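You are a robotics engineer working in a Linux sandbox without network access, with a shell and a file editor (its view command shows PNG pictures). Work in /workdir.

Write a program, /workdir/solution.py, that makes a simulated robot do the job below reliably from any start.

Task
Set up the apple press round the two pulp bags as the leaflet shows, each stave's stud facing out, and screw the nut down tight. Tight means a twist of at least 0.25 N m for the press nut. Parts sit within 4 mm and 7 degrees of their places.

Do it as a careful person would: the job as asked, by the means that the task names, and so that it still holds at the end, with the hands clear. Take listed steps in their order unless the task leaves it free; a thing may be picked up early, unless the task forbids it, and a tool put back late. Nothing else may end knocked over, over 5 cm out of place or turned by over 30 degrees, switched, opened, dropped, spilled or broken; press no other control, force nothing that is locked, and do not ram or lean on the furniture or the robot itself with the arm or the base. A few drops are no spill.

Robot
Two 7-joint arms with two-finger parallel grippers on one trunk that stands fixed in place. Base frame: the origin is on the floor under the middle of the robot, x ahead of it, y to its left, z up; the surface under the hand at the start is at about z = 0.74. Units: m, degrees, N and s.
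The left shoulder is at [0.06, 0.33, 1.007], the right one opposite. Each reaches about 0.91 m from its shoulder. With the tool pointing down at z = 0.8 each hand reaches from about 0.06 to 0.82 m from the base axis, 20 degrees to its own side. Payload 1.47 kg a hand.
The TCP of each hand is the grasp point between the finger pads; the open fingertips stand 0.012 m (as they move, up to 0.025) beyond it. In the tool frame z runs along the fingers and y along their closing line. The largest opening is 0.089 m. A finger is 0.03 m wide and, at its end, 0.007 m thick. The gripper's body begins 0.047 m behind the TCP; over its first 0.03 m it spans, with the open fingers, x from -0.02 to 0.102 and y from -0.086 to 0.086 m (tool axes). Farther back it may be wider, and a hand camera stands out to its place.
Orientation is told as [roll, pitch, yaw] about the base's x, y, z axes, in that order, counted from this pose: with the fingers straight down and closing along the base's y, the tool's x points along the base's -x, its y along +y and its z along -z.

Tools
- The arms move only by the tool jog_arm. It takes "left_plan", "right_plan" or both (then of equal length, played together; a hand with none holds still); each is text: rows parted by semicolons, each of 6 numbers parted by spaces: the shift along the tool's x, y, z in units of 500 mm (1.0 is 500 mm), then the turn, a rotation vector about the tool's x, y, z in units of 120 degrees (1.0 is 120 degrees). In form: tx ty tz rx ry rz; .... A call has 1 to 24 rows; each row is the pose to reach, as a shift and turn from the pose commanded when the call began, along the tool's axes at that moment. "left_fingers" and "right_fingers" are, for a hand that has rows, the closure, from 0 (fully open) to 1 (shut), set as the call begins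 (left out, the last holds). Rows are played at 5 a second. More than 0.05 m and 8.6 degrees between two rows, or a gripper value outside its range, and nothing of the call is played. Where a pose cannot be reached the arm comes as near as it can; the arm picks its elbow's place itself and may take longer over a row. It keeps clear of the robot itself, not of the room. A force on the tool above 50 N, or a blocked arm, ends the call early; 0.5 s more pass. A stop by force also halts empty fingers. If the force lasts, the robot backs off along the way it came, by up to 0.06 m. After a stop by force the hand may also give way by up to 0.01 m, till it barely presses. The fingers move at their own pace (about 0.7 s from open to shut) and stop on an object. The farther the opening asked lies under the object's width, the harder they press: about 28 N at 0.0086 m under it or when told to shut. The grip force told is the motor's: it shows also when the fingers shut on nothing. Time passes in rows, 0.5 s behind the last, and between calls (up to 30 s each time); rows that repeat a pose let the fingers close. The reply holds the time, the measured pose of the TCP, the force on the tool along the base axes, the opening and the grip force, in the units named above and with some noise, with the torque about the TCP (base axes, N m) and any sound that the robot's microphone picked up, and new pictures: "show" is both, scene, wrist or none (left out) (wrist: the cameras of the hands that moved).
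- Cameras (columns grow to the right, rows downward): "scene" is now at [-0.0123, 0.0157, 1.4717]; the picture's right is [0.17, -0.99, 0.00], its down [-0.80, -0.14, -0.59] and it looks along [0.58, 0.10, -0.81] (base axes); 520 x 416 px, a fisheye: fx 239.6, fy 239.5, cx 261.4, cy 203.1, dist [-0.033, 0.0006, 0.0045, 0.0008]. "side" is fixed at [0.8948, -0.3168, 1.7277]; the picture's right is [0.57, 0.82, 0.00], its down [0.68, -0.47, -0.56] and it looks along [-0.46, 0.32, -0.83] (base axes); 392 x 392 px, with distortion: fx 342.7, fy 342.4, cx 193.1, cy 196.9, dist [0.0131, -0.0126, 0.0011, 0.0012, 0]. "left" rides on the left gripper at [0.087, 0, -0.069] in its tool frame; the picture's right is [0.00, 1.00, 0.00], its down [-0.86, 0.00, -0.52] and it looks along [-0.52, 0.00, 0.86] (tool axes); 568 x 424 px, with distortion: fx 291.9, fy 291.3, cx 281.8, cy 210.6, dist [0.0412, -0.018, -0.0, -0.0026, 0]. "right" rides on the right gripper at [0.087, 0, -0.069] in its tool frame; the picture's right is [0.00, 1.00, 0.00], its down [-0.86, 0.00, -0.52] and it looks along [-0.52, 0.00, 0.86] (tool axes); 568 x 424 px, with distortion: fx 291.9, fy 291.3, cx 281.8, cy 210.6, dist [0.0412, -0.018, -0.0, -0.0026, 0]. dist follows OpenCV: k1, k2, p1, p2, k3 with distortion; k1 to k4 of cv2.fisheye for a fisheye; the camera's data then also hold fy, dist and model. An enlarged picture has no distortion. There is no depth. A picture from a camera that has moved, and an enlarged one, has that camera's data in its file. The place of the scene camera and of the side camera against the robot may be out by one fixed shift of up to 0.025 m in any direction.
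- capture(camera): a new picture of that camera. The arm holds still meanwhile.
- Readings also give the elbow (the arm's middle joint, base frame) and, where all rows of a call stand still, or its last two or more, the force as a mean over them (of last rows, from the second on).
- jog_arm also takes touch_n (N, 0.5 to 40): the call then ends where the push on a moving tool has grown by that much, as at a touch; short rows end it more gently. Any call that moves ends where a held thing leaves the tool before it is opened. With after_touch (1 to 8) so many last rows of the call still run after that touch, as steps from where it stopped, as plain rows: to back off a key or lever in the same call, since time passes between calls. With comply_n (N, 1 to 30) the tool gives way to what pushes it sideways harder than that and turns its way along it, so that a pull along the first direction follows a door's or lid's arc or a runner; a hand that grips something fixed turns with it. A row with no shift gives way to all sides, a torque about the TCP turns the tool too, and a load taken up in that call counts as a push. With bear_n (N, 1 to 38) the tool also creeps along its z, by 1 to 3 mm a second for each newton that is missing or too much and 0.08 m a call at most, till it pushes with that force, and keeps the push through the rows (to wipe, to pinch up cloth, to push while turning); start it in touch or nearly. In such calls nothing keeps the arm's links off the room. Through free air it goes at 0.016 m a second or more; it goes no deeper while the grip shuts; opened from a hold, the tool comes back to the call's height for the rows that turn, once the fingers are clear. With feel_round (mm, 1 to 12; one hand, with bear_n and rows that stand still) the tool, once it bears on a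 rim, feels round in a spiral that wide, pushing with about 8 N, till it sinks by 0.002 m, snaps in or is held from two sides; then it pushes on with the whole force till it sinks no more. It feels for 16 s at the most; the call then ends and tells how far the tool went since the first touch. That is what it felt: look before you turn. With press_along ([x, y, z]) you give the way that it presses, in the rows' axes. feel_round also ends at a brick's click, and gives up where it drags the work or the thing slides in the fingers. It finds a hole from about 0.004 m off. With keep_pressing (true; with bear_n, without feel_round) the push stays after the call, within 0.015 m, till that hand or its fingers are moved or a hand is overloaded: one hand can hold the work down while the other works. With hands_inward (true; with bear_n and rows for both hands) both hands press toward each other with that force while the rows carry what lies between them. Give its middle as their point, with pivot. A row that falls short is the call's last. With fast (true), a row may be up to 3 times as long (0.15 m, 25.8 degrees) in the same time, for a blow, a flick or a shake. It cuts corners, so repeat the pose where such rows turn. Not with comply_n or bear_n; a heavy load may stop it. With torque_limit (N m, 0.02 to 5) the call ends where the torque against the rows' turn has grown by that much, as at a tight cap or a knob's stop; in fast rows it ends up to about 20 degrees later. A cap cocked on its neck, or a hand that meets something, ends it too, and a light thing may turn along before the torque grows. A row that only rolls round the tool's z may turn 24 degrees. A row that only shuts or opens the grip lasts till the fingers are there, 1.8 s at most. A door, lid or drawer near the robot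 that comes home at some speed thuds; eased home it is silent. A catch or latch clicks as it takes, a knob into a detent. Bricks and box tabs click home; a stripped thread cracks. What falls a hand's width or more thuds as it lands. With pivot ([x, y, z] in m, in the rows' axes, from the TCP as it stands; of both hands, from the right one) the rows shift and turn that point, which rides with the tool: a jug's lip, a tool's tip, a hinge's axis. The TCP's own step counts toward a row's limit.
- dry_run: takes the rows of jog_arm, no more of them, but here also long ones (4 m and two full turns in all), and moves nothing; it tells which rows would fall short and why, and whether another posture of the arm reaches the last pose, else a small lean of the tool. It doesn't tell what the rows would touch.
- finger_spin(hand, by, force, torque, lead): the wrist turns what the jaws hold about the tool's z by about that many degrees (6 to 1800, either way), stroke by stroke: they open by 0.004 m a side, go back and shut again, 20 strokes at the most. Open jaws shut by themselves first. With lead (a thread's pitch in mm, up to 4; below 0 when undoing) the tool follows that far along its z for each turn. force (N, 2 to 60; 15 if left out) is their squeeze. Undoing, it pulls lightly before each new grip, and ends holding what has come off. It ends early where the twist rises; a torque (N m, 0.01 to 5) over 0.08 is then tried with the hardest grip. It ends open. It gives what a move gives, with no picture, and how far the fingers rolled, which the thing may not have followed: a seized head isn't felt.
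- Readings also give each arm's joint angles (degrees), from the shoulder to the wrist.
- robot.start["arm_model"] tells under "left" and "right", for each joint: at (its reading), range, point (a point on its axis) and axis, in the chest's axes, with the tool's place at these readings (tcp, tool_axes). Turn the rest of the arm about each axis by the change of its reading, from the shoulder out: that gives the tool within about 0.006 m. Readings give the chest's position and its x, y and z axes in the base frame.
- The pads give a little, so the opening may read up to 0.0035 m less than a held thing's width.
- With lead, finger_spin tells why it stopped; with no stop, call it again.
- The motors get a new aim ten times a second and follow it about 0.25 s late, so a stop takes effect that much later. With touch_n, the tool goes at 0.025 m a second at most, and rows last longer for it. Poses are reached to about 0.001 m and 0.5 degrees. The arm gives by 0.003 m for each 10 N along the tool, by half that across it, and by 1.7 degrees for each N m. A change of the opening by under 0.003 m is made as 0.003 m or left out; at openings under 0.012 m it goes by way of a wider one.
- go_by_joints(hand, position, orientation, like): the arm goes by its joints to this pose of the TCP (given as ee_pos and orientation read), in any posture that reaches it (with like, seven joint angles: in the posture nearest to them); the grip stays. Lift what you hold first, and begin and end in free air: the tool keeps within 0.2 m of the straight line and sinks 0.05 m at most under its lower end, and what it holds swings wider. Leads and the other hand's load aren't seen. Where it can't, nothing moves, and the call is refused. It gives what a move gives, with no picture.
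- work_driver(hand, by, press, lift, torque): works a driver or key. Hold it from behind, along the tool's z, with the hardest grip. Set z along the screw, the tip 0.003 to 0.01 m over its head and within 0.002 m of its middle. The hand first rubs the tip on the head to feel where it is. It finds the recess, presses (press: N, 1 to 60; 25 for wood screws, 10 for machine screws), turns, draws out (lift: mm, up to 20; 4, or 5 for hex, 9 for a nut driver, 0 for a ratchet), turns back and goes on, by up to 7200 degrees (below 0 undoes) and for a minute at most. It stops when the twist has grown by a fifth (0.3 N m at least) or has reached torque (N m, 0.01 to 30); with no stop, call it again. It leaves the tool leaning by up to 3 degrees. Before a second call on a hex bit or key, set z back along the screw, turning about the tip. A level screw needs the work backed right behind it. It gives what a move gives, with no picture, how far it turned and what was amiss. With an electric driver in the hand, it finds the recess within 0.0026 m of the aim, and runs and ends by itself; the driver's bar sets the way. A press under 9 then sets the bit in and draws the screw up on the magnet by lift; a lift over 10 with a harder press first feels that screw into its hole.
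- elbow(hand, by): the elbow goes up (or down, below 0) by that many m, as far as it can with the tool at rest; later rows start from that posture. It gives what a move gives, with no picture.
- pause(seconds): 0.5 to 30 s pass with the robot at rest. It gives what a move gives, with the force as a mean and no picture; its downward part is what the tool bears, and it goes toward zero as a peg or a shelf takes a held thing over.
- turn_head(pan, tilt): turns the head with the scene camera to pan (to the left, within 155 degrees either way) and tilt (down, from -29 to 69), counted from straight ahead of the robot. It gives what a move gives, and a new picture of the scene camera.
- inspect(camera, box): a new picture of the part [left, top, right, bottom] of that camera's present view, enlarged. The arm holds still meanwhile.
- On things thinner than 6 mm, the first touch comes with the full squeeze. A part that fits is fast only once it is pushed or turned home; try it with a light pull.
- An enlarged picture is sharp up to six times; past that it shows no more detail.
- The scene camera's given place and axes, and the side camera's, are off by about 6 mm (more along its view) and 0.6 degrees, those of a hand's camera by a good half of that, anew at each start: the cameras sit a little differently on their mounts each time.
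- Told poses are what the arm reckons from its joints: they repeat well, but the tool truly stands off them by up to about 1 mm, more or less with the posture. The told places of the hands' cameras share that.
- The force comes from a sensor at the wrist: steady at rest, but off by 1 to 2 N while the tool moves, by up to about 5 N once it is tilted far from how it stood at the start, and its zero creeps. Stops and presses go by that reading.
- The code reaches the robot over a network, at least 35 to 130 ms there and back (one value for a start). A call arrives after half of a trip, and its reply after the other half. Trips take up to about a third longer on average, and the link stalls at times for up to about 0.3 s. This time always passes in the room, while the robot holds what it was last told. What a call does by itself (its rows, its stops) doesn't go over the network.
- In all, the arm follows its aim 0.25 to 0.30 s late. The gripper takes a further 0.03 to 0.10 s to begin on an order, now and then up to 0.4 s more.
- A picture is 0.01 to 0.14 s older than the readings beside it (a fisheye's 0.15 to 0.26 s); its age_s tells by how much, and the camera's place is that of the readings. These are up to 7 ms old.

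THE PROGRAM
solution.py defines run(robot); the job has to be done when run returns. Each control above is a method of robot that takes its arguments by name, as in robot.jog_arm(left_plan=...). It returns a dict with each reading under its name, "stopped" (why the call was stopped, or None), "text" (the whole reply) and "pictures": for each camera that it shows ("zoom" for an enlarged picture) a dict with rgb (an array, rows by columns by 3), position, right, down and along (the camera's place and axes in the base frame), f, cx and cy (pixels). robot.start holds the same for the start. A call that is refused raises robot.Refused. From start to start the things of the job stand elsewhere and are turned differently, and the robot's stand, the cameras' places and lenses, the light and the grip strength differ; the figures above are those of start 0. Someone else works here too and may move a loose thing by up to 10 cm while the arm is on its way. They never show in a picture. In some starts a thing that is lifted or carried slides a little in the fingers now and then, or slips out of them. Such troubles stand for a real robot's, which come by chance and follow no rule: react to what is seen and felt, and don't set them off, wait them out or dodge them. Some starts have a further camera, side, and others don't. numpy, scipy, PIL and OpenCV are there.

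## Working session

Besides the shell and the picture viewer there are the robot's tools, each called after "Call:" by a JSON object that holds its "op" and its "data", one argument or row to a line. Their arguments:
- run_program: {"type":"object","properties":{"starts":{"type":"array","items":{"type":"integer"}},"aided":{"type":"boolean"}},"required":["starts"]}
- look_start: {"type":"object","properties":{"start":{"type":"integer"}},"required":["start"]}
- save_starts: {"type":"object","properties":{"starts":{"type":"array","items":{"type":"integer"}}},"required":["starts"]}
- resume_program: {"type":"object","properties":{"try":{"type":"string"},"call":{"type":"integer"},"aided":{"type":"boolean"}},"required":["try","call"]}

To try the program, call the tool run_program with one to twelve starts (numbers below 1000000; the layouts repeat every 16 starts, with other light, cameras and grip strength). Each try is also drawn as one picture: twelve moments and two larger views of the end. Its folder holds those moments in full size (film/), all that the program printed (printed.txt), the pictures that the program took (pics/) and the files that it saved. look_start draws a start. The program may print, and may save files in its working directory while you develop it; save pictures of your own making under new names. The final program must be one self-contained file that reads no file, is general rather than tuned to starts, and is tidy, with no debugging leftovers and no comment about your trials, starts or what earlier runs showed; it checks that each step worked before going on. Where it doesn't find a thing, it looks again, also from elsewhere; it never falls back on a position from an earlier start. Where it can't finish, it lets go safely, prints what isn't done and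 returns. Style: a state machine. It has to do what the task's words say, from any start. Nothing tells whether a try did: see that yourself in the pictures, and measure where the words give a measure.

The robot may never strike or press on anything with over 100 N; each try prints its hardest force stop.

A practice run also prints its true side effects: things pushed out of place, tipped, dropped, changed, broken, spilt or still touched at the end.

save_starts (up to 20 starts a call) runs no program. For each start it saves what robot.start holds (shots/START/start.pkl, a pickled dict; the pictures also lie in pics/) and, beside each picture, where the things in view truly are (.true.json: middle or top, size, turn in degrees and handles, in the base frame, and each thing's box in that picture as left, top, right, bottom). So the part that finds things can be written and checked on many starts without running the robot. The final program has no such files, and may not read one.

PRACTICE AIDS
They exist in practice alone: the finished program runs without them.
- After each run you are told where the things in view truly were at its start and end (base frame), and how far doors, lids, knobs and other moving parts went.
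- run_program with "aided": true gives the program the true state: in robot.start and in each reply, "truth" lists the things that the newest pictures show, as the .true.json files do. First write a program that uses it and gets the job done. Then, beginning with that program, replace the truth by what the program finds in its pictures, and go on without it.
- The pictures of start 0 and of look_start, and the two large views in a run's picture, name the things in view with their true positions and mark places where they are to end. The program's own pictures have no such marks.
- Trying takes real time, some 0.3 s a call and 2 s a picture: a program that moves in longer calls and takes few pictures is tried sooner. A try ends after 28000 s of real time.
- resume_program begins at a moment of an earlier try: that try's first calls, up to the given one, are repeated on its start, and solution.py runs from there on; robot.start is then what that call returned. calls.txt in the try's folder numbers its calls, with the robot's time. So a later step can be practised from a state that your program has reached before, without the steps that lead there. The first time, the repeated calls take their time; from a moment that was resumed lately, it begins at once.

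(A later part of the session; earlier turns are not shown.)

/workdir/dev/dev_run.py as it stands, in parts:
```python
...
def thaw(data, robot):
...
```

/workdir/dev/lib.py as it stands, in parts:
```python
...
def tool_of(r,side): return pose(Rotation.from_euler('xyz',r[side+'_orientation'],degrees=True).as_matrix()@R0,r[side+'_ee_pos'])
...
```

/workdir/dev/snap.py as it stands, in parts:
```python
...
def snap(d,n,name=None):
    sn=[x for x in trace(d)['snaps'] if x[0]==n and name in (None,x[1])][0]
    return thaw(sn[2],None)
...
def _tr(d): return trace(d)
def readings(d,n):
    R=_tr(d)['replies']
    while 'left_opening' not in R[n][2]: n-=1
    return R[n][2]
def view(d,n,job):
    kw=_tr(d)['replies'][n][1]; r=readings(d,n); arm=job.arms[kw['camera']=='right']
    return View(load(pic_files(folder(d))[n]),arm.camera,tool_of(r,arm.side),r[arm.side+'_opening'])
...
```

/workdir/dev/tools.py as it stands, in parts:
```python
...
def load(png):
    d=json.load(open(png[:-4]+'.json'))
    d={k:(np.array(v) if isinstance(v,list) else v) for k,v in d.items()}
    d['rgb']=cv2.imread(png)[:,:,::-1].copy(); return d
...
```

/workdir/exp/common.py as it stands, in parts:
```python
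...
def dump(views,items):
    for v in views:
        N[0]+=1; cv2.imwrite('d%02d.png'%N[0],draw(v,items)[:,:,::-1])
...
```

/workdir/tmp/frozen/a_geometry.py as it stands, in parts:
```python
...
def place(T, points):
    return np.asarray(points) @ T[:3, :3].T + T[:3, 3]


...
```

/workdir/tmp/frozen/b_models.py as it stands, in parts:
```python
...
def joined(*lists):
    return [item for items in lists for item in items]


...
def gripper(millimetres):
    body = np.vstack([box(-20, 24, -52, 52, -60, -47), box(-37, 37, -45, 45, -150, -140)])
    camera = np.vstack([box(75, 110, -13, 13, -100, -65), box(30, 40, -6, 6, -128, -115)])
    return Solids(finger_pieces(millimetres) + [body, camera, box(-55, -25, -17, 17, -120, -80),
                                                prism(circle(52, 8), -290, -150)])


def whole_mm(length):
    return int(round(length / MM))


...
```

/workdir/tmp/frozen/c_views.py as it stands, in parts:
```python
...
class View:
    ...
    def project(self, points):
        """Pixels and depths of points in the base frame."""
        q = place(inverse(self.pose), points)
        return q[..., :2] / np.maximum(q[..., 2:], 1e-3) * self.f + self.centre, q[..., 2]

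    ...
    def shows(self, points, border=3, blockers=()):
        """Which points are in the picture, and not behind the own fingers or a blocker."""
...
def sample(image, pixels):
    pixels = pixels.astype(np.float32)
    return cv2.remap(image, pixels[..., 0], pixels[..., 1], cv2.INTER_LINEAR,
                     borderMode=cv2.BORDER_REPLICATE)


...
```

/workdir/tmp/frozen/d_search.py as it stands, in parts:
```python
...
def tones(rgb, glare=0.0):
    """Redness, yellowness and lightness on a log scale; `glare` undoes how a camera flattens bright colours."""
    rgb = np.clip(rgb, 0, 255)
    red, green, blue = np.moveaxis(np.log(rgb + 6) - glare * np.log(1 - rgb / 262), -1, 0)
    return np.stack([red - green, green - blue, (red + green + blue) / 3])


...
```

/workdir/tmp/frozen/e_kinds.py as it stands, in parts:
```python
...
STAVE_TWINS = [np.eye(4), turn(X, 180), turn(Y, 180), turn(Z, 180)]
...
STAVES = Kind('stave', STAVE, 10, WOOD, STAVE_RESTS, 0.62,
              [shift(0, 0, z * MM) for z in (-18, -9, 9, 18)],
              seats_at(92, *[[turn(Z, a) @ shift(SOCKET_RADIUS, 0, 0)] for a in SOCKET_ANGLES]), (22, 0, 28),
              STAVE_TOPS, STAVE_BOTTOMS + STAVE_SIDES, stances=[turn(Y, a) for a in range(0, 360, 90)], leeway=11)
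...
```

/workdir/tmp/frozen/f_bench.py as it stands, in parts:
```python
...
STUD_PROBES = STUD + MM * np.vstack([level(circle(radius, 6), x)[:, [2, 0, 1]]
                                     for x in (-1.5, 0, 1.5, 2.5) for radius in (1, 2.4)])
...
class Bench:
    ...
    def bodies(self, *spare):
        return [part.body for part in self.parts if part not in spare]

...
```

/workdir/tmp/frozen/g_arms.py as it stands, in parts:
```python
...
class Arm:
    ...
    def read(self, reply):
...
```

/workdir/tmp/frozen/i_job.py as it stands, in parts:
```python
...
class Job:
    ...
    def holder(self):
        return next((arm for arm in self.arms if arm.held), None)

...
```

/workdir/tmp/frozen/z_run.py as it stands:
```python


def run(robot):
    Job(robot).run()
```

View /workdir/tmp/a.png

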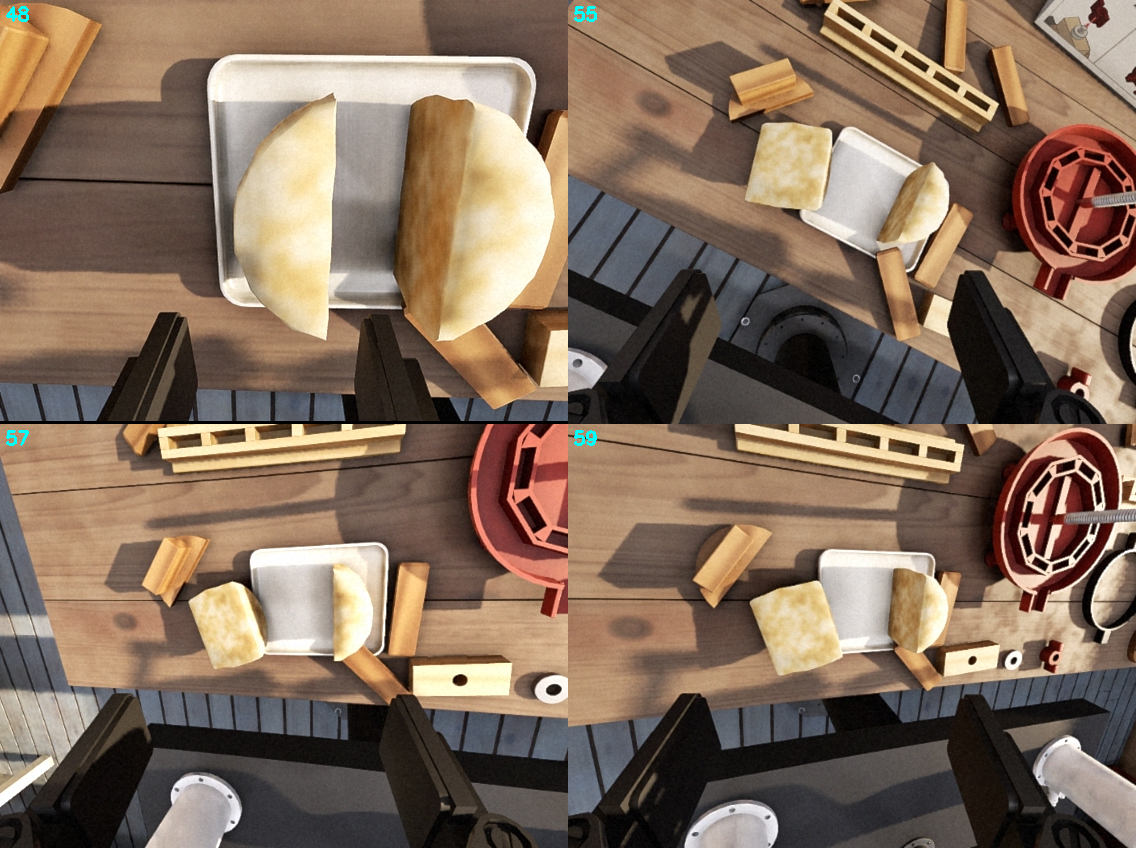

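```bash
cd /workdir && cat dev/drops.py; for p in 033 034 037 038 041 048; do python3 dev/drops.py $p; done 2>&1 | cut -c1-220; cat dev/mock.py
```

```text
"""drops.py PREFIX...: where and when held things left the hand, and moves by the other person"""
exec(open('/workdir/dev/snap.py').read())
for f in sorted(joined(*[glob.glob(f'/workdir/runs/{p}*/trace.pkl') for p in sys.argv[1:]])):
    run=f.split('/')[-2]
    try: tr=_tr(run)
    except Exception: continue
    R=tr['replies']; S=tr['snaps']; L=open(f.replace('trace.pkl','log.txt')).read().splitlines()
    for i,l in enumerate(L):
        if 'SETBACK' in l and ' left the ' in l:
            side=l.split()[-2]; n=int([x for x in L[i:] if x.startswith('[')][0].split()[0][1:])
            g=max(k for k in range(1,n) if k in R and side+'_opening' in R[k][2] and R[k][1].get(side+'_fingers')==1)
            st=[x for x in L[:i] if x.startswith('[')][-1].split()[3]
            p=lambda k:(np.array(readings(run,k)[side+'_ee_pos'])*1000).round().astype(int)
            job=thaw([s for s in S if s[0]<n][-1][2],None); c=job.bench.press.pose[:3,3]*1000
            print(run,l.split('SETBACK the ')[1].split(' left')[0],st,R[n][0],'call',n,'grip',g,'dt',round(readings(run,n)['t']-readings(run,g)['t'],1),'from',(p(g)-c).round(),'via',(p(n-1)-c).round(),'to',(p(n)-c).round(),(R[n][2].get('stopped') or '')[:30])
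    _tr.cache_clear()
033_start212 nut PICK jog_arm call 550 grip 549 dt 1.5 from [-198. -102.   29.] via [-198. -102.   29.] to [-199. -102.  113.] stopped in row 5 (left hand): 
033_start214 nut PICK jog_arm call 647 grip 646 dt 1.6 from [-212. -128.   28.] via [-212. -128.   28.] to [-212. -128.  124.] stopped in row 5 (right hand):
034_start218 stave INSPECT go_by_joints call 340 grip 332 dt 19.5 from [ 106. -247.   33.] via [ -34. -124.  287.] to [-105. -214.  219.] stopped (right hand): the held
034_start226 washer LINE_UP go_by_joints call 474 grip 471 dt 5.3 from [-206.  -47.   26.] via [-101.  -42.  264.] to [ -2.   2. 262.] stopped (left hand): the held 
037_start238 stave PICK jog_arm call 349 grip 348 dt 2.1 from [-215.  153.   28.] via [-215.  153.   28.] to [-215.  153.  148.] stopped in row 8 (right hand):
038_start300 washer PICK jog_arm call 513 grip 512 dt 1.5 from [-173.  -48.   26.] via [-173.  -48.   26.] to [-150.  -64.   82.] stopped in row 5 (left hand): 
038_start302 stave PICK jog_arm call 152 grip 151 dt 1.5 from [  53. -443.   29.] via [  53. -443.   29.] to [  52. -443.  113.] stopped in row 5 (right hand):
038_start302 stave PICK jog_arm call 168 grip 167 dt 1.7 from [  68. -456.   28.] via [  68. -456.   28.] to [  67. -456.  141.] stopped in row 7 (right hand):
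038_start305 bag PICK jog_arm call 51 grip 50 dt 1.5 from [-150.  279.   83.] via [-150.  279.   83.] to [-151.  279.  161.] stopped in row 5 (left hand): 
038_start305 stave PICK jog_arm call 191 grip 190 dt 1.5 from [115. 146.  30.] via [115. 146.  30.] to [116. 145. 113.] stopped in row 5 (left hand): 
038_start306 stave PICK jog_arm call 293 grip 292 dt 1.6 from [-33. 130.  31.] via [-33. 130.  31.] to [-33. 131. 120.] stopped in row 5 (left hand): 
038_start309 half plate PICK jog_arm call 469 grip 468 dt 2.8 from [ -91. -482.   49.] via [ -91. -482.   49.] to [ -90. -483.  169.] stopped in row 10 (right hand)
041_start311 hoop PICK jog_arm call 380 grip 379 dt 2.7 from [ -15. -236.   26.] via [ -15. -236.   26.] to [ -15. -236.  144.] stopped in row 12 (right hand)
041_start311 bridge PICK jog_arm call 483 grip 482 dt 1.6 from [-179.   94.   31.] via [-179.   94.   31.] to [-123.   95.   89.] stopped in row 6 (right hand):
041_start314 stave PICK jog_arm call 299 grip 298 dt 1.7 from [-14. 143.  34.] via [-14. 143.  34.] to [-15. 143. 140.] stopped in row 6 (left hand): 
041_start314 hoop PICK jog_arm call 419 grip 418 dt 1.4 from [-101. -175.   27.] via [-101. -175.   27.] to [-102. -175.   72.] stopped in row 5 (left hand): 
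041_start318 stave PICK jog_arm call 325 grip 324 dt 1.5 from [-212.  166.   35.] via [-212.  166.   35.] to [-150.  166.   80.] stopped in row 5 (left hand): 
048_start313 stave PICK jog_arm call 369 grip 368 dt 1.7 from [125. 370.  39.] via [125. 370.  39.] to [125. 370. 143.] stopped in row 6 (left hand): 
048_start401 bag PICK jog_arm call 51 grip 50 dt 1.7 from [-149.  278.   84.] via [-149.  278.   84.] to [-149.  278.  195.] stopped in row 6 (left hand): 
048_start492 nut PICK jog_arm call 724 grip 722 dt 4.7 from [-189. -120.   28.] via [-132. -160.   88.] to [-132. -160.  149.] stopped in row 8 (left hand): 
"""mock.py START [opts]: runs the program against a crude stand-in for the robot, built from my own models"""
import sys,os; sys.path.insert(0,'/workdir/dev')
exec(compile(open('/workdir/dev/lib.py').read(),'/workdir/dev/lib.py','exec'))
exec(compile(open('/workdir/dev/dev_run.py').read(),'/workdir/dev/dev_run.py','exec'))
KN={k.name:k for k in KINDS}; NM={'pulp bag':'bag','press hoop':'hoop','bridge block':'bridge','press':'press base'}
def world(s):
    lab=pickle.load(open('/workdir/tmp/lab.pkl','rb'))[s]; det=pickle.load(open(f'/workdir/tmp/det{s}.pkl','rb'))
    ps=[Part(KN[NM.get(n,n)],T) for n,T in lab]+[Part(KN[n],T) for n,T in det if n in('rack','tray','washer','nut')]
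    P=ps[0].pose
    L=pickle.load(open('/workdir/tmp/leaf.pkl','rb'))[s]
    if s in (17,22,27,31,24): L=on_table(P[0,3]+(.2 if s!=31 else .17),P[1,3],3)
    ps.append(Part(LEAFLETS,L))
    if not any(p.kind is WASHERS for p in ps): ps.append(Part(WASHERS,on_table(P[0,3]-.215,P[1,3]-.075,0)))
    return ps
def decal(o,z): return prism(o,z-1,z+.05)
COL={'press base':(150,45,40),'nut':(150,45,40),'leaflet':(225,225,220),'washer':(220,220,222),'tray':(215,215,210),'rack':(240,215,150),'bag':(238,208,135),'bridge':(240,218,160),'hoop':(55,55,58),'stave':(205,150,88),'half plate':(190,135,75)}
def planes_of(pieces): return [(p*MM,np.unique(ConvexHull(p*MM).equations.round(6)+0.,axis=0)) for p in pieces]
DRAW={k.name:[(a,b,COL[k.name]) for a,b in planes_of([p/MM for p in k.shape.pieces])] for k in KINDS}
DRAW['stave'][1]=(*DRAW['stave'][1][:2],(190,165,40)); DRAW['press base'][0]=(*DRAW['press base'][0][:2],(200,200,205))
for n,ps,c in (('press base',[decal(turned(rectangle(56.7,67.4,-15.3,15.3),a),52) for a in SOCKET_ANGLES],(70,20,18)),('press base',[box(-48,48,-6,6,36,44)],(175,60,50)),
    ('rack',[decal(rectangle(-5.5,5.5,y-19,y+19),28) for y in range(-96,97,48)],(170,125,70)),('bridge',[decal(circle(8,16),24)],(80,65,40)),('washer',[decal(circle(7.6,16),10)],(70,65,60)),('nut',[decal(circle(7.4,16),20.5)],(50,20,20))):
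    DRAW[n]+=[(a,b,c) for a,b in planes_of(ps)]
LIGHT=unit([.3,.45,1])
def render(things,C,f,c,size=(568,424)):
    u,v=np.meshgrid((np.arange(size[0])-c[0])/f,(np.arange(size[1])-c[1])/f); D=np.dstack([u,v,np.ones_like(u)]).astype(np.float32)
    dz=D@C[2,:3].astype(np.float32); Zb=np.where(dz<-1e-3,(TABLE-C[2,3])/np.minimum(dz,-1e-3),9).astype(np.float32)
    im=np.empty(D.shape,np.float32); im[:]=(128,104,84)
    for pieces,T in things:
        A=inverse(C)@T; shade=(T[:3,:3].T@LIGHT)
        for pts,pl,col in pieces:
            q=place(A,pts)
            if q[:,2].max()<.01: continue
            if q[:,2].min()<.01: x0,y0,x1,y1=0,0,*size
            else:
                p=q[:,:2]/q[:,2:]*f+c; x0,y0=np.maximum(p.min(0).astype(int),0); x1,y1=np.minimum(p.max(0).astype(int)+2,size)
            if x1<=x0 or y1<=y0: continue
            n=(pl[:,:3]@A[:3,:3].T); d=(pl[:,3]-n@A[:3,3]).astype(np.float32); n=n.astype(np.float32)
            R=D[y0:y1,x0:x1]; en=np.zeros(R.shape[:2],np.float32); lv=en+9; k=np.zeros(R.shape[:2],np.int16)
            for i in range(len(n)):
                r=R[...,0]*n[i,0]+R[...,1]*n[i,1]+n[i,2]
                with np.errstate(all='ignore'): t=-d[i]/r
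                if d[i]>0:
                    t=np.where(r<0,t,99); m=t>en; en=np.where(m,t,en); k[m]=i
                else: lv=np.minimum(lv,np.where(r>0,t,99))
            hit=(en<lv)&(en<Zb[y0:y1,x0:x1]+1e-5)&(en>0)
            Zb[y0:y1,x0:x1][hit]=en[hit]; im[y0:y1,x0:x1][hit]=(.82+.2*pl[:,:3]@shade)[k[hit],None]*np.array(col)
    return np.clip(cv2.GaussianBlur(im,(0,0),.6),0,255).astype(np.uint8)
@functools.cache
def hand_draw(w): return [(a,b,(25,25,25)) for a,b in planes_of(finger_pieces(w))]
FLOOR=Solids([prism(circle(102,24),29,36),*ring(99,102.3,36,54,24)]); FLOOR_NUT=Solids([prism(circle(7,12),30,203)])
class Mock:
    class Refused(Exception): pass
    def __init__(s,n,opts):
        s.start=pickle.load(open(f'/workdir/shots/{n%16}/start.pkl','rb')); s.parts=world(n); s.t=0; s.opts=opts; s.rng=np.random.default_rng(int(opts.get('seed',0)))
        s.ch={k:Chain(s.start,k) for k in('left','right')}; s.q={k:np.radians(s.start[k+'_joint angles']) for k in s.ch}
        s.T={k:tool_of(s.start,k) for k in s.ch}; s.w={k:FULL_OPENING for k in s.ch}; s.hold={k:None for k in s.ch}
        s.mount={k:Camera(s.start['pictures'][k],s.T[k]).mount for k in s.ch}; s.hits=0; s.spun=0
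    def reply(s,stopped=None,pics=None):
        r=dict(t=s.t,stopped=stopped,text='',pictures=pics or {})
        for k in s.ch:
            r.update({k+'_ee_pos':s.T[k][:3,3].copy(),k+'_orientation':Rotation.from_matrix((s.T[k]@DOWN)[:3,:3]).as_euler('xyz',degrees=True),k+'_joint angles':np.degrees(s.q[k]),k+'_opening':s.w[k],k+'_contact_force':np.zeros(3),k+'_moment':np.zeros(3),k+'_gripper_force':28.*bool(s.hold[k])})
            h=s.hold[k]
            if h and h[0].kind is HOOPS:
                F=-2.6*Z*np.clip((h[0].pose[2,3]-TABLE-.1215)/.001,0,1); r[k+'_contact_force']=F; r[k+'_moment']=np.cross(h[0].middle-s.T[k][:3,3],F)
            if h and h[0].kind is NUTS: r[k+'_moment']=Z*np.clip((s.spun-900)*.01,0,9)
        return r
    def room(s,k,T,spare=None):
        h=s.hold[k]; o='left' if k=='right' else 'right'
        th=[p for p in s.parts if not(h and p is h[0]) and p is not spare]
        r=Mover(s.w[k],[p.body for p in th]+[(gripper(whole_mm(s.w[o])),s.T[o])]).room(T,.002)
        if h:
            P=s.parts[0]; near=np.linalg.norm((T@h[1])[:2,3]-P.pose[:2,3])<.075
            r=min(r,gap(h[0].shape,T@h[1],[((FLOOR_NUT if h[0].kind is NUTS else FLOOR) if p is P and near else p.shape,p.pose) for p in th],min(.002,place(T@h[1],h[0].shape.corners)[:,2].min()-TABLE)))
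        return r
    def put(s,k,T):
        s.T[k]=T
        if s.hold[k]: s.hold[k][0].pose=T@s.hold[k][1]
    def fingers(s,k,w):
        if s.hold[k] and w<=s.w[k]: return
        s.hold[k]=None
        if w<s.w[k]:
            g=np.mgrid[-.014:.0141:.002,-s.w[k]/2:s.w[k]/2:.0005,fingertip(s.w[k])-.036:fingertip(s.w[k]):.002].reshape(3,-1).T
            for p in s.parts:
                if np.linalg.norm(p.middle-s.T[k][:3,3])>.15 or not p.kind.grasps: continue
                y=g[p.shape.distance(place(inverse(p.pose)@s.T[k],g))<0,1]
                if len(y) and np.ptp(y)>w:
                    p.pose=shift(-s.T[k][:3,1]*(y.max()+y.min())/2)@p.pose; w=np.ptp(y)+.0005; s.hold[k]=(p,inverse(s.T[k])@p.pose); break
        s.w[k]=w
    def jog_arm(s,**a):
        k='left' if 'left_plan' in a else 'right'; base=s.T[k]; rows=[np.array(r.split(),float) for r in a[k+'_plan'].split(';')]
        Ts=[base@twist(r*np.repeat([.5,np.radians(120)],3)) for r in rows]
        for A,B in zip([base]+Ts,Ts):
            d,an=apart(A,B); roll=abs(untwist(inverse(A)@B)[3:5]).max()<1e-3
            if d>.05 or an>(24 if roll else 8.6): raise s.Refused('row too long %.3f %.1f'%(d,an))
        if k+'_fingers' in a: s.fingers(k,(1-a[k+'_fingers'])*FULL_OPENING); s.t+=.4
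        drag=None
        if 'bear_n' in a and not s.hold[k]: drag=min(s.parts,key=lambda p:gap(gripper(0),base,[p.body],.01))
        s.t+=.5; r0=s.room(k,base,drag)
        for T in Ts:
            s.t+=.2; q,ok=s.ch[k].solve(T[None],s.q[k][None],8,False)
            if not ok[0]: note('   MOCK fell short'); return s.reply()
            r=s.room(k,T,drag)
            if 'touch_n' in a and r<min(r0,0)-.0002:
                for U in line(s.T[k],T,.0004):
                    s.put(k,U)
                    if s.room(k,U)<min(r0,0)-.0002: break
                return s.reply('touch')
            if r<min(r0,0)-.0015: note('   MOCK COLLISION jog',r); s.hits+=1
            if drag: drag.pose=shift(T[:3,3]-s.T[k][:3,3])@drag.pose
            if s.hold[k] and s.hold[k][0].kind is NUTS and apart(s.T[k],T)[0]<.002: s.spun+=np.degrees(untwist(inverse(s.T[k])@T)[5])
            s.q[k]=q[0]; s.put(k,T)
            if s.spun>900+100*a.get('torque_limit',99): return s.reply('torque')
        return s.reply()
    def go_by_joints(s,hand,position,orientation,like):
        k=hand; T=pose(Rotation.from_euler('xyz',orientation,degrees=True).as_matrix(),position)@DOWN
        q,ok=s.ch[k].solve(T[None],np.radians(like)[None],8,False)
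        if not ok[0]: raise s.Refused('out of reach')
        r=min(s.room(k,U) for U in s.ch[k].forward(np.linspace(s.q[k],q[0],25))[0])
        if r<0: note('   MOCK COLLISION swing',r); s.hits+=1
        s.t+=1.3+abs(q[0]-s.q[k]).max()*.6; s.q[k]=q[0]; s.put(k,T); return s.reply()
    def pause(s,seconds): s.t+=seconds; return s.reply()
    def shot(s,k,f,c):
        C=s.T[k]@s.mount[k]; th=[(DRAW[p.kind.name],p.pose) for p in s.parts]+[(hand_draw(whole_mm(s.w[j])),s.T[j]) for j in s.ch]
        pic=dict(rgb=render(th,C,f,c),f=f,cx=c[0],cy=c[1]); s.t+=.15
        if 'pics' in s.opts: cv2.imwrite('p%04d.jpg'%len(LOG),pic['rgb'][...,::-1])
        return pic
    def capture(s,camera): p=s.start['pictures'][camera]; return s.reply(pics={camera:s.shot(camera,p['f'],np.array([p['cx'],p['cy']]))})
    def inspect(s,camera,box):
        p=s.start['pictures'][camera]; z=568/(box[2]-box[0])
        return s.reply(pics={'zoom':s.shot(camera,p['f']*z,(np.array([p['cx'],p['cy']])+.5-box[:2])*z-.5)})
if __name__=='__main__':
    n=int(sys.argv[1]); opts=dict((a.split('=')+[1])[:2] for a in sys.argv[2:])
    d=f'/workdir/tmp/mock/{n}'; os.system(f'rm -rf {d}; mkdir -p {d}'); os.chdir(d)
    m=Mock(n,opts); STAVE_SPREAD=0; NUT_DOWN=1; calibrate=lambda press,views:(m.parts[0].pose.copy(),.8)
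    if 'prof' in opts:
        import cProfile,pstats; pr=cProfile.Profile(); pr.enable()
    job=run(m)
    if 'prof' in opts: pr.disable(); pstats.Stats(pr).sort_stats('cumtime').print_stats(45)
    P=m.parts[0].pose; err=[]
    for p in m.parts:
        if p.kind.seats:
            e=min((apart(P@T,p.pose) for g in p.kind.seats for T in g),key=lambda e:e[0]*1000+e[1]*(p.kind not in(NUTS,WASHERS)))
            if e[0]>.003 or e[1]>5 and p.kind not in(NUTS,WASHERS): err.append((p.kind.name,np.round(e,3)))
    print('MOCK',n,'t %.0f cpu %.0f'%(m.t,time.process_time()),'hits',m.hits,'bad',err,'states',{k:sum(s[1]==k for s in SNAPS) for k in('survey','drag','set_down','hand_over','recover')})
```

```bash
cd /workdir && cat > tmp/t16.py <<'E'
exec(open('/workdir/dev/snap.py').read())
def note(*a): pass
for run in sys.argv[1:]:
    tr=_tr(run); R=tr['replies']; S=tr['snaps']; out=[]
    for (n,name,data),(m,nxt,d2) in zip(S,S[1:]):
        ks=[k for k in range(n+1,m+1) if k in R and R[k][0]=='inspect']
        if not ks or name not in('verify','hand_over','inspect','line_up'): continue
        job=thaw(data,None); part=job.plan.part if name!='inspect' else job.holder.held
        if part.kind is not STAVES: continue
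        v=view(run,ks[0],job); T=part.pose; bl=job.bench.bodies(part)
        if name!='verify':
            j2=thaw(d2,None); p2=j2.holder and j2.holder.held
            if not p2 or not p2.stud_seen or nxt=='recover': continue
            side=job.holder.side; r=readings(run,ks[0]); tool=tool_of(r,side); bl=[(gripper(whole_mm(r[side+'_opening'])),tool)] if name!='line_up' else []
            if j2.holder.side==side: T=tool@j2.holder.hold
            else:
                g=[k for k in range(ks[0],m+1) if k in R and R[k][1].get(j2.holder.side+'_fingers')==1][0]
                T=tool_of(readings(run,g),j2.holder.side)@j2.holder.hold
        for i,tw in enumerate(STAVE_TWINS):
            pts=place(T@tw,STUD_PROBES); pts=pts[v.shows(pts,3,[*bl,(BOARD,T@tw)])]
            if len(pts)>=12: out.append((run,ks[0],name,i,sample(v.smooth,v.project(pts)[0][None])[0],v.camera.bench_colour))
    pickle.dump(out,open(f'/workdir/tmp/studs_{run}.pkl','wb')); _tr.cache_clear()
E
ls -d runs/048* runs/041* runs/038* runs/037* | xargs -n1 basename | OMP_NUM_THREADS=1 xargs -P 2 -n 5 python3 tmp/t16.py 2>&1 | tail -5
cat > tmp/t17.py <<'E'
exec(open('/workdir/dev/lib.py').read())
Dt=joined(*[pickle.load(open(f,'rb')) for f in glob.glob('/workdir/tmp/studs_*.pkl')])
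def test(fn,label):
    print('==',label)
    for name in('verify','line_up','hand_over','inspect'):
        for true in (1,0):
            r=[(fn(rgb,b),run[-3:],k) for run,k,n,i,rgb,b in Dt if n==name and (i==0)==true]
            nan=sum(np.isnan(x[0]) for x in r); r=sorted([x for x in r if not np.isnan(x[0])],reverse=not true)
            print(f'  {name:9}',true,len(r),'nan',nan,' '.join(f'{a:.2f}:{s}/{k}' for a,s,k in r[:8]))
def old(rgb,b,p=60):
    red,yellow,_=tones(rgb)-tones(b)[:,None]; return np.percentile(yellow-1.2*red,p)
def new(rgb,b,lim=240,p=60,gl=0):
    rgb=rgb[rgb[:,1]<lim]
    if len(rgb)<12: return np.nan
    red,yellow,_=tones(rgb,gl)-tones(b,gl)[:,None]; return np.percentile(yellow-1.2*red,p)
if __name__=='__main__':
    test(old,'old'); test(lambda r,b:new(r,b,230),'230'); test(lambda r,b:new(r,b,215),'215'); test(lambda r,b:new(r,b,230,60,.2),'230 gl')
E
python3 tmp/t17.py
```

```text
== old
  verify    1 364 nan 0 0.29:439/234 0.41:213/480 0.41:470/148 0.41:313/216 0.42:470/254 0.44:443/170 0.45:313/273 0.49:446/113
  verify    0 816 nan 0 0.37:310/381 0.28:305/321 0.27:319/210 0.15:443/414 0.14:305/158 0.13:213/132 0.13:227/357 0.07:232/210
  line_up   1 358 nan 0 0.15:439/228 0.19:313/210 0.23:213/474 0.24:446/107 0.27:310/176 0.30:443/164 0.36:470/142 0.37:443/217
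  line_up   0 1088 nan 0 0.39:443/308 0.30:443/98 0.30:317/249 0.29:317/144 0.26:314/256 0.22:311/151 0.22:232/122 0.20:319/204
  hand_over 1 400 nan 0 0.36:470/213 0.38:222/87 0.41:313/251 0.42:225/87 0.42:446/351 0.46:310/194 0.47:470/343 0.47:470/160
  hand_over 0 863 nan 0 0.50:319/283 0.32:319/247 0.27:239/307 0.25:310/166 0.23:305/119 0.22:306/322 0.22:239/319 0.21:315/250
  inspect   1 33 nan 0 0.73:302/293 0.73:233/169 0.73:439/223 0.76:303/169 0.80:225/412 0.80:492/549 0.80:443/158 0.80:446/102
  inspect   0 33 nan 0 0.37:443/279 0.32:443/211 0.29:310/288 0.24:439/223 0.22:314/335 0.19:470/137 0.16:443/340 0.16:302/255
== 230
  verify    1 364 nan 0 0.34:439/234 0.45:470/254 0.50:313/216 0.54:443/170 0.56:313/334 0.56:470/280 0.59:213/480 0.61:317/104
  verify    0 816 nan 0 0.37:310/381 0.28:305/321 0.27:319/210 0.15:443/414 0.14:305/158 0.13:213/132 0.13:227/357 0.07:232/210
  line_up   1 357 nan 1 0.20:313/210 0.20:439/228 0.29:213/474 0.35:446/107 0.37:443/217 0.38:319/332 0.39:470/142 0.39:317/98
  line_up   0 1071 nan 17 0.30:317/249 0.29:317/144 0.28:232/122 0.26:314/256 0.22:311/151 0.20:319/204 0.20:300/262 0.19:303/200
  hand_over 1 400 nan 0 0.38:222/87 0.44:313/251 0.48:313/227 0.49:470/213 0.50:470/343 0.51:314/385 0.53:310/194 0.55:238/319
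  hand_over 0 863 nan 0 0.50:319/283 0.32:319/247 0.27:239/307 0.25:310/166 0.23:305/119 0.22:306/322 0.22:239/319 0.21:315/250
  inspect   1 33 nan 0 0.73:302/293 0.73:233/169 0.73:439/223 0.76:303/169 0.80:225/412 0.80:443/158 0.80:446/102 0.81:443/340
  inspect   0 33 nan 0 0.37:443/279 0.32:443/211 0.29:310/288 0.24:439/223 0.22:314/335 0.19:470/137 0.16:443/340 0.16:302/255
== 215
  verify    1 364 nan 0 0.29:439/234 0.51:470/254 0.52:313/216 0.59:470/280 0.59:313/334 0.61:443/170 0.62:313/127 0.62:313/273
  verify    0 816 nan 0 0.37:310/381 0.28:305/321 0.27:319/210 0.15:443/414 0.14:305/158 0.13:213/132 0.13:227/357 0.07:232/210
  line_up   1 355 nan 3 0.23:313/210 0.27:439/228 0.32:213/474 0.36:446/107 0.37:443/217 0.38:319/332 0.40:470/142 0.42:317/98
  line_up   0 1052 nan 36 0.30:317/249 0.29:317/144 0.28:232/122 0.28:314/256 0.22:311/151 0.20:319/204 0.20:300/262 0.19:303/200
  hand_over 1 400 nan 0 0.38:222/87 0.47:313/251 0.48:313/227 0.51:470/343 0.54:310/194 0.55:238/319 0.56:470/213 0.57:311/280
  hand_over 0 855 nan 8 0.50:319/283 0.32:319/247 0.27:239/307 0.25:310/166 0.23:305/119 0.22:306/322 0.22:239/319 0.21:315/250
  inspect   1 33 nan 0 0.73:302/293 0.73:233/169 0.73:439/223 0.76:303/169 0.80:225/412 0.80:443/158 0.80:446/102 0.81:443/340
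  inspect   0 33 nan 0 0.37:443/279 0.32:443/211 0.29:310/288 0.24:439/223 0.22:314/335 0.19:470/137 0.16:443/340 0.16:302/255
== 230 gl
  verify    1 364 nan 0 0.34:439/234 0.48:470/254 0.52:443/170 0.55:313/216 0.57:470/280 0.57:213/480 0.58:492/314 0.61:313/273
  verify    0 816 nan 0 0.36:310/381 0.28:319/210 0.27:305/321 0.16:443/414 0.13:305/158 0.12:213/132 0.10:227/357 0.10:232/210
  line_up   1 357 nan 1 0.25:313/210 0.27:439/228 0.30:213/474 0.38:446/107 0.38:443/217 0.41:315/260 0.41:319/332 0.42:470/142
  line_up   0 1071 nan 17 0.31:317/249 0.31:232/122 0.30:317/144 0.28:314/256 0.24:300/262 0.22:311/151 0.22:305/288 0.21:307/228
  hand_over 1 400 nan 0 0.37:222/87 0.47:313/251 0.50:313/227 0.50:470/213 0.52:470/343 0.54:238/319 0.56:314/385 0.56:310/194
  hand_over 0 863 nan 0 0.51:319/283 0.33:319/247 0.28:239/307 0.25:319/153 0.25:310/166 0.22:239/319 0.22:319/283 0.22:305/119
  inspect   1 33 nan 0 0.73:439/223 0.74:302/293 0.77:233/169 0.77:303/169 0.79:225/412 0.80:319/326 0.80:443/158 0.81:305/226
  inspect   0 33 nan 0 0.27:310/288 0.23:439/223 0.21:443/279 0.18:314/335 0.17:443/211 0.15:302/255 0.15:227/233 0.14:443/158
```

```bash
cd /workdir && ls && wc -l src/* && cat dev/ed.py && cat dev/build.py
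```

```text
dev
exp
pics
runs
shots
solution.py
src
start0
tmp
   215 src/a_geometry.py
   136 src/b_models.py
   253 src/c_views.py
   173 src/d_search.py
   144 src/e_kinds.py
   240 src/f_bench.py
   521 src/g_arms.py
   256 src/h_plans.py
   520 src/i_job.py
     4 src/z_run.py
  2462 total
def sub(f,a,b,n=1):
    s=open(f).read(); assert s.count(a)==n,(f,a,s.count(a)); open(f,'w').write(s.replace(a,b))
def between(f,a,b,new):
    s=open(f).read(); i=s.index(a); j=s.index(b,i); open(f,'w').write(s[:i]+new+s[j:])
GEO,MOD,VIEW,SEARCH,K,B,A,P,J=['/workdir/src/'+n+'.py' for n in 'a_geometry b_models c_views d_search e_kinds f_bench g_arms h_plans i_job'.split()]
D,M='/workdir/dev/dev_run.py','/workdir/dev/mock.py'
"""build.py [final] [exp.py] [resume=RUN:CALL[:state]]: joins src parts into solution.py"""
import sys,glob,pickle,base64
parts=sorted(glob.glob('/workdir/src/[a-y]_*.py'))
parts+=['/workdir/src/z_run.py'] if 'final' in sys.argv else ['/workdir/dev/dev_run.py']+[a for a in sys.argv[1:] if a.endswith('.py')]
s=''.join(open(f).read() for f in parts)
for a in sys.argv[1:]:
    if a.startswith('resume='):
        run,n,*name=a[7:].split(':')
        snaps=pickle.load(open(glob.glob(f'/workdir/runs/{run}*/trace.pkl')[0],'rb'))['snaps']
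        snap=[x for x in snaps if x[0]==int(n)]
        snap=([x for x in snap if name and x[1]==name[0]] or snap)[0]
        snap=(snap[0],name[0] if name else snap[1],snap[2]); print('resume at',snap[:2])
        s=s.replace('RESUME = None','RESUME = %r'%base64.b85encode(pickle.dumps(snap)))
compile(s,'solution.py','exec')
open('/workdir/solution.py','w').write(s); print(len(s.splitlines()),'lines')
```

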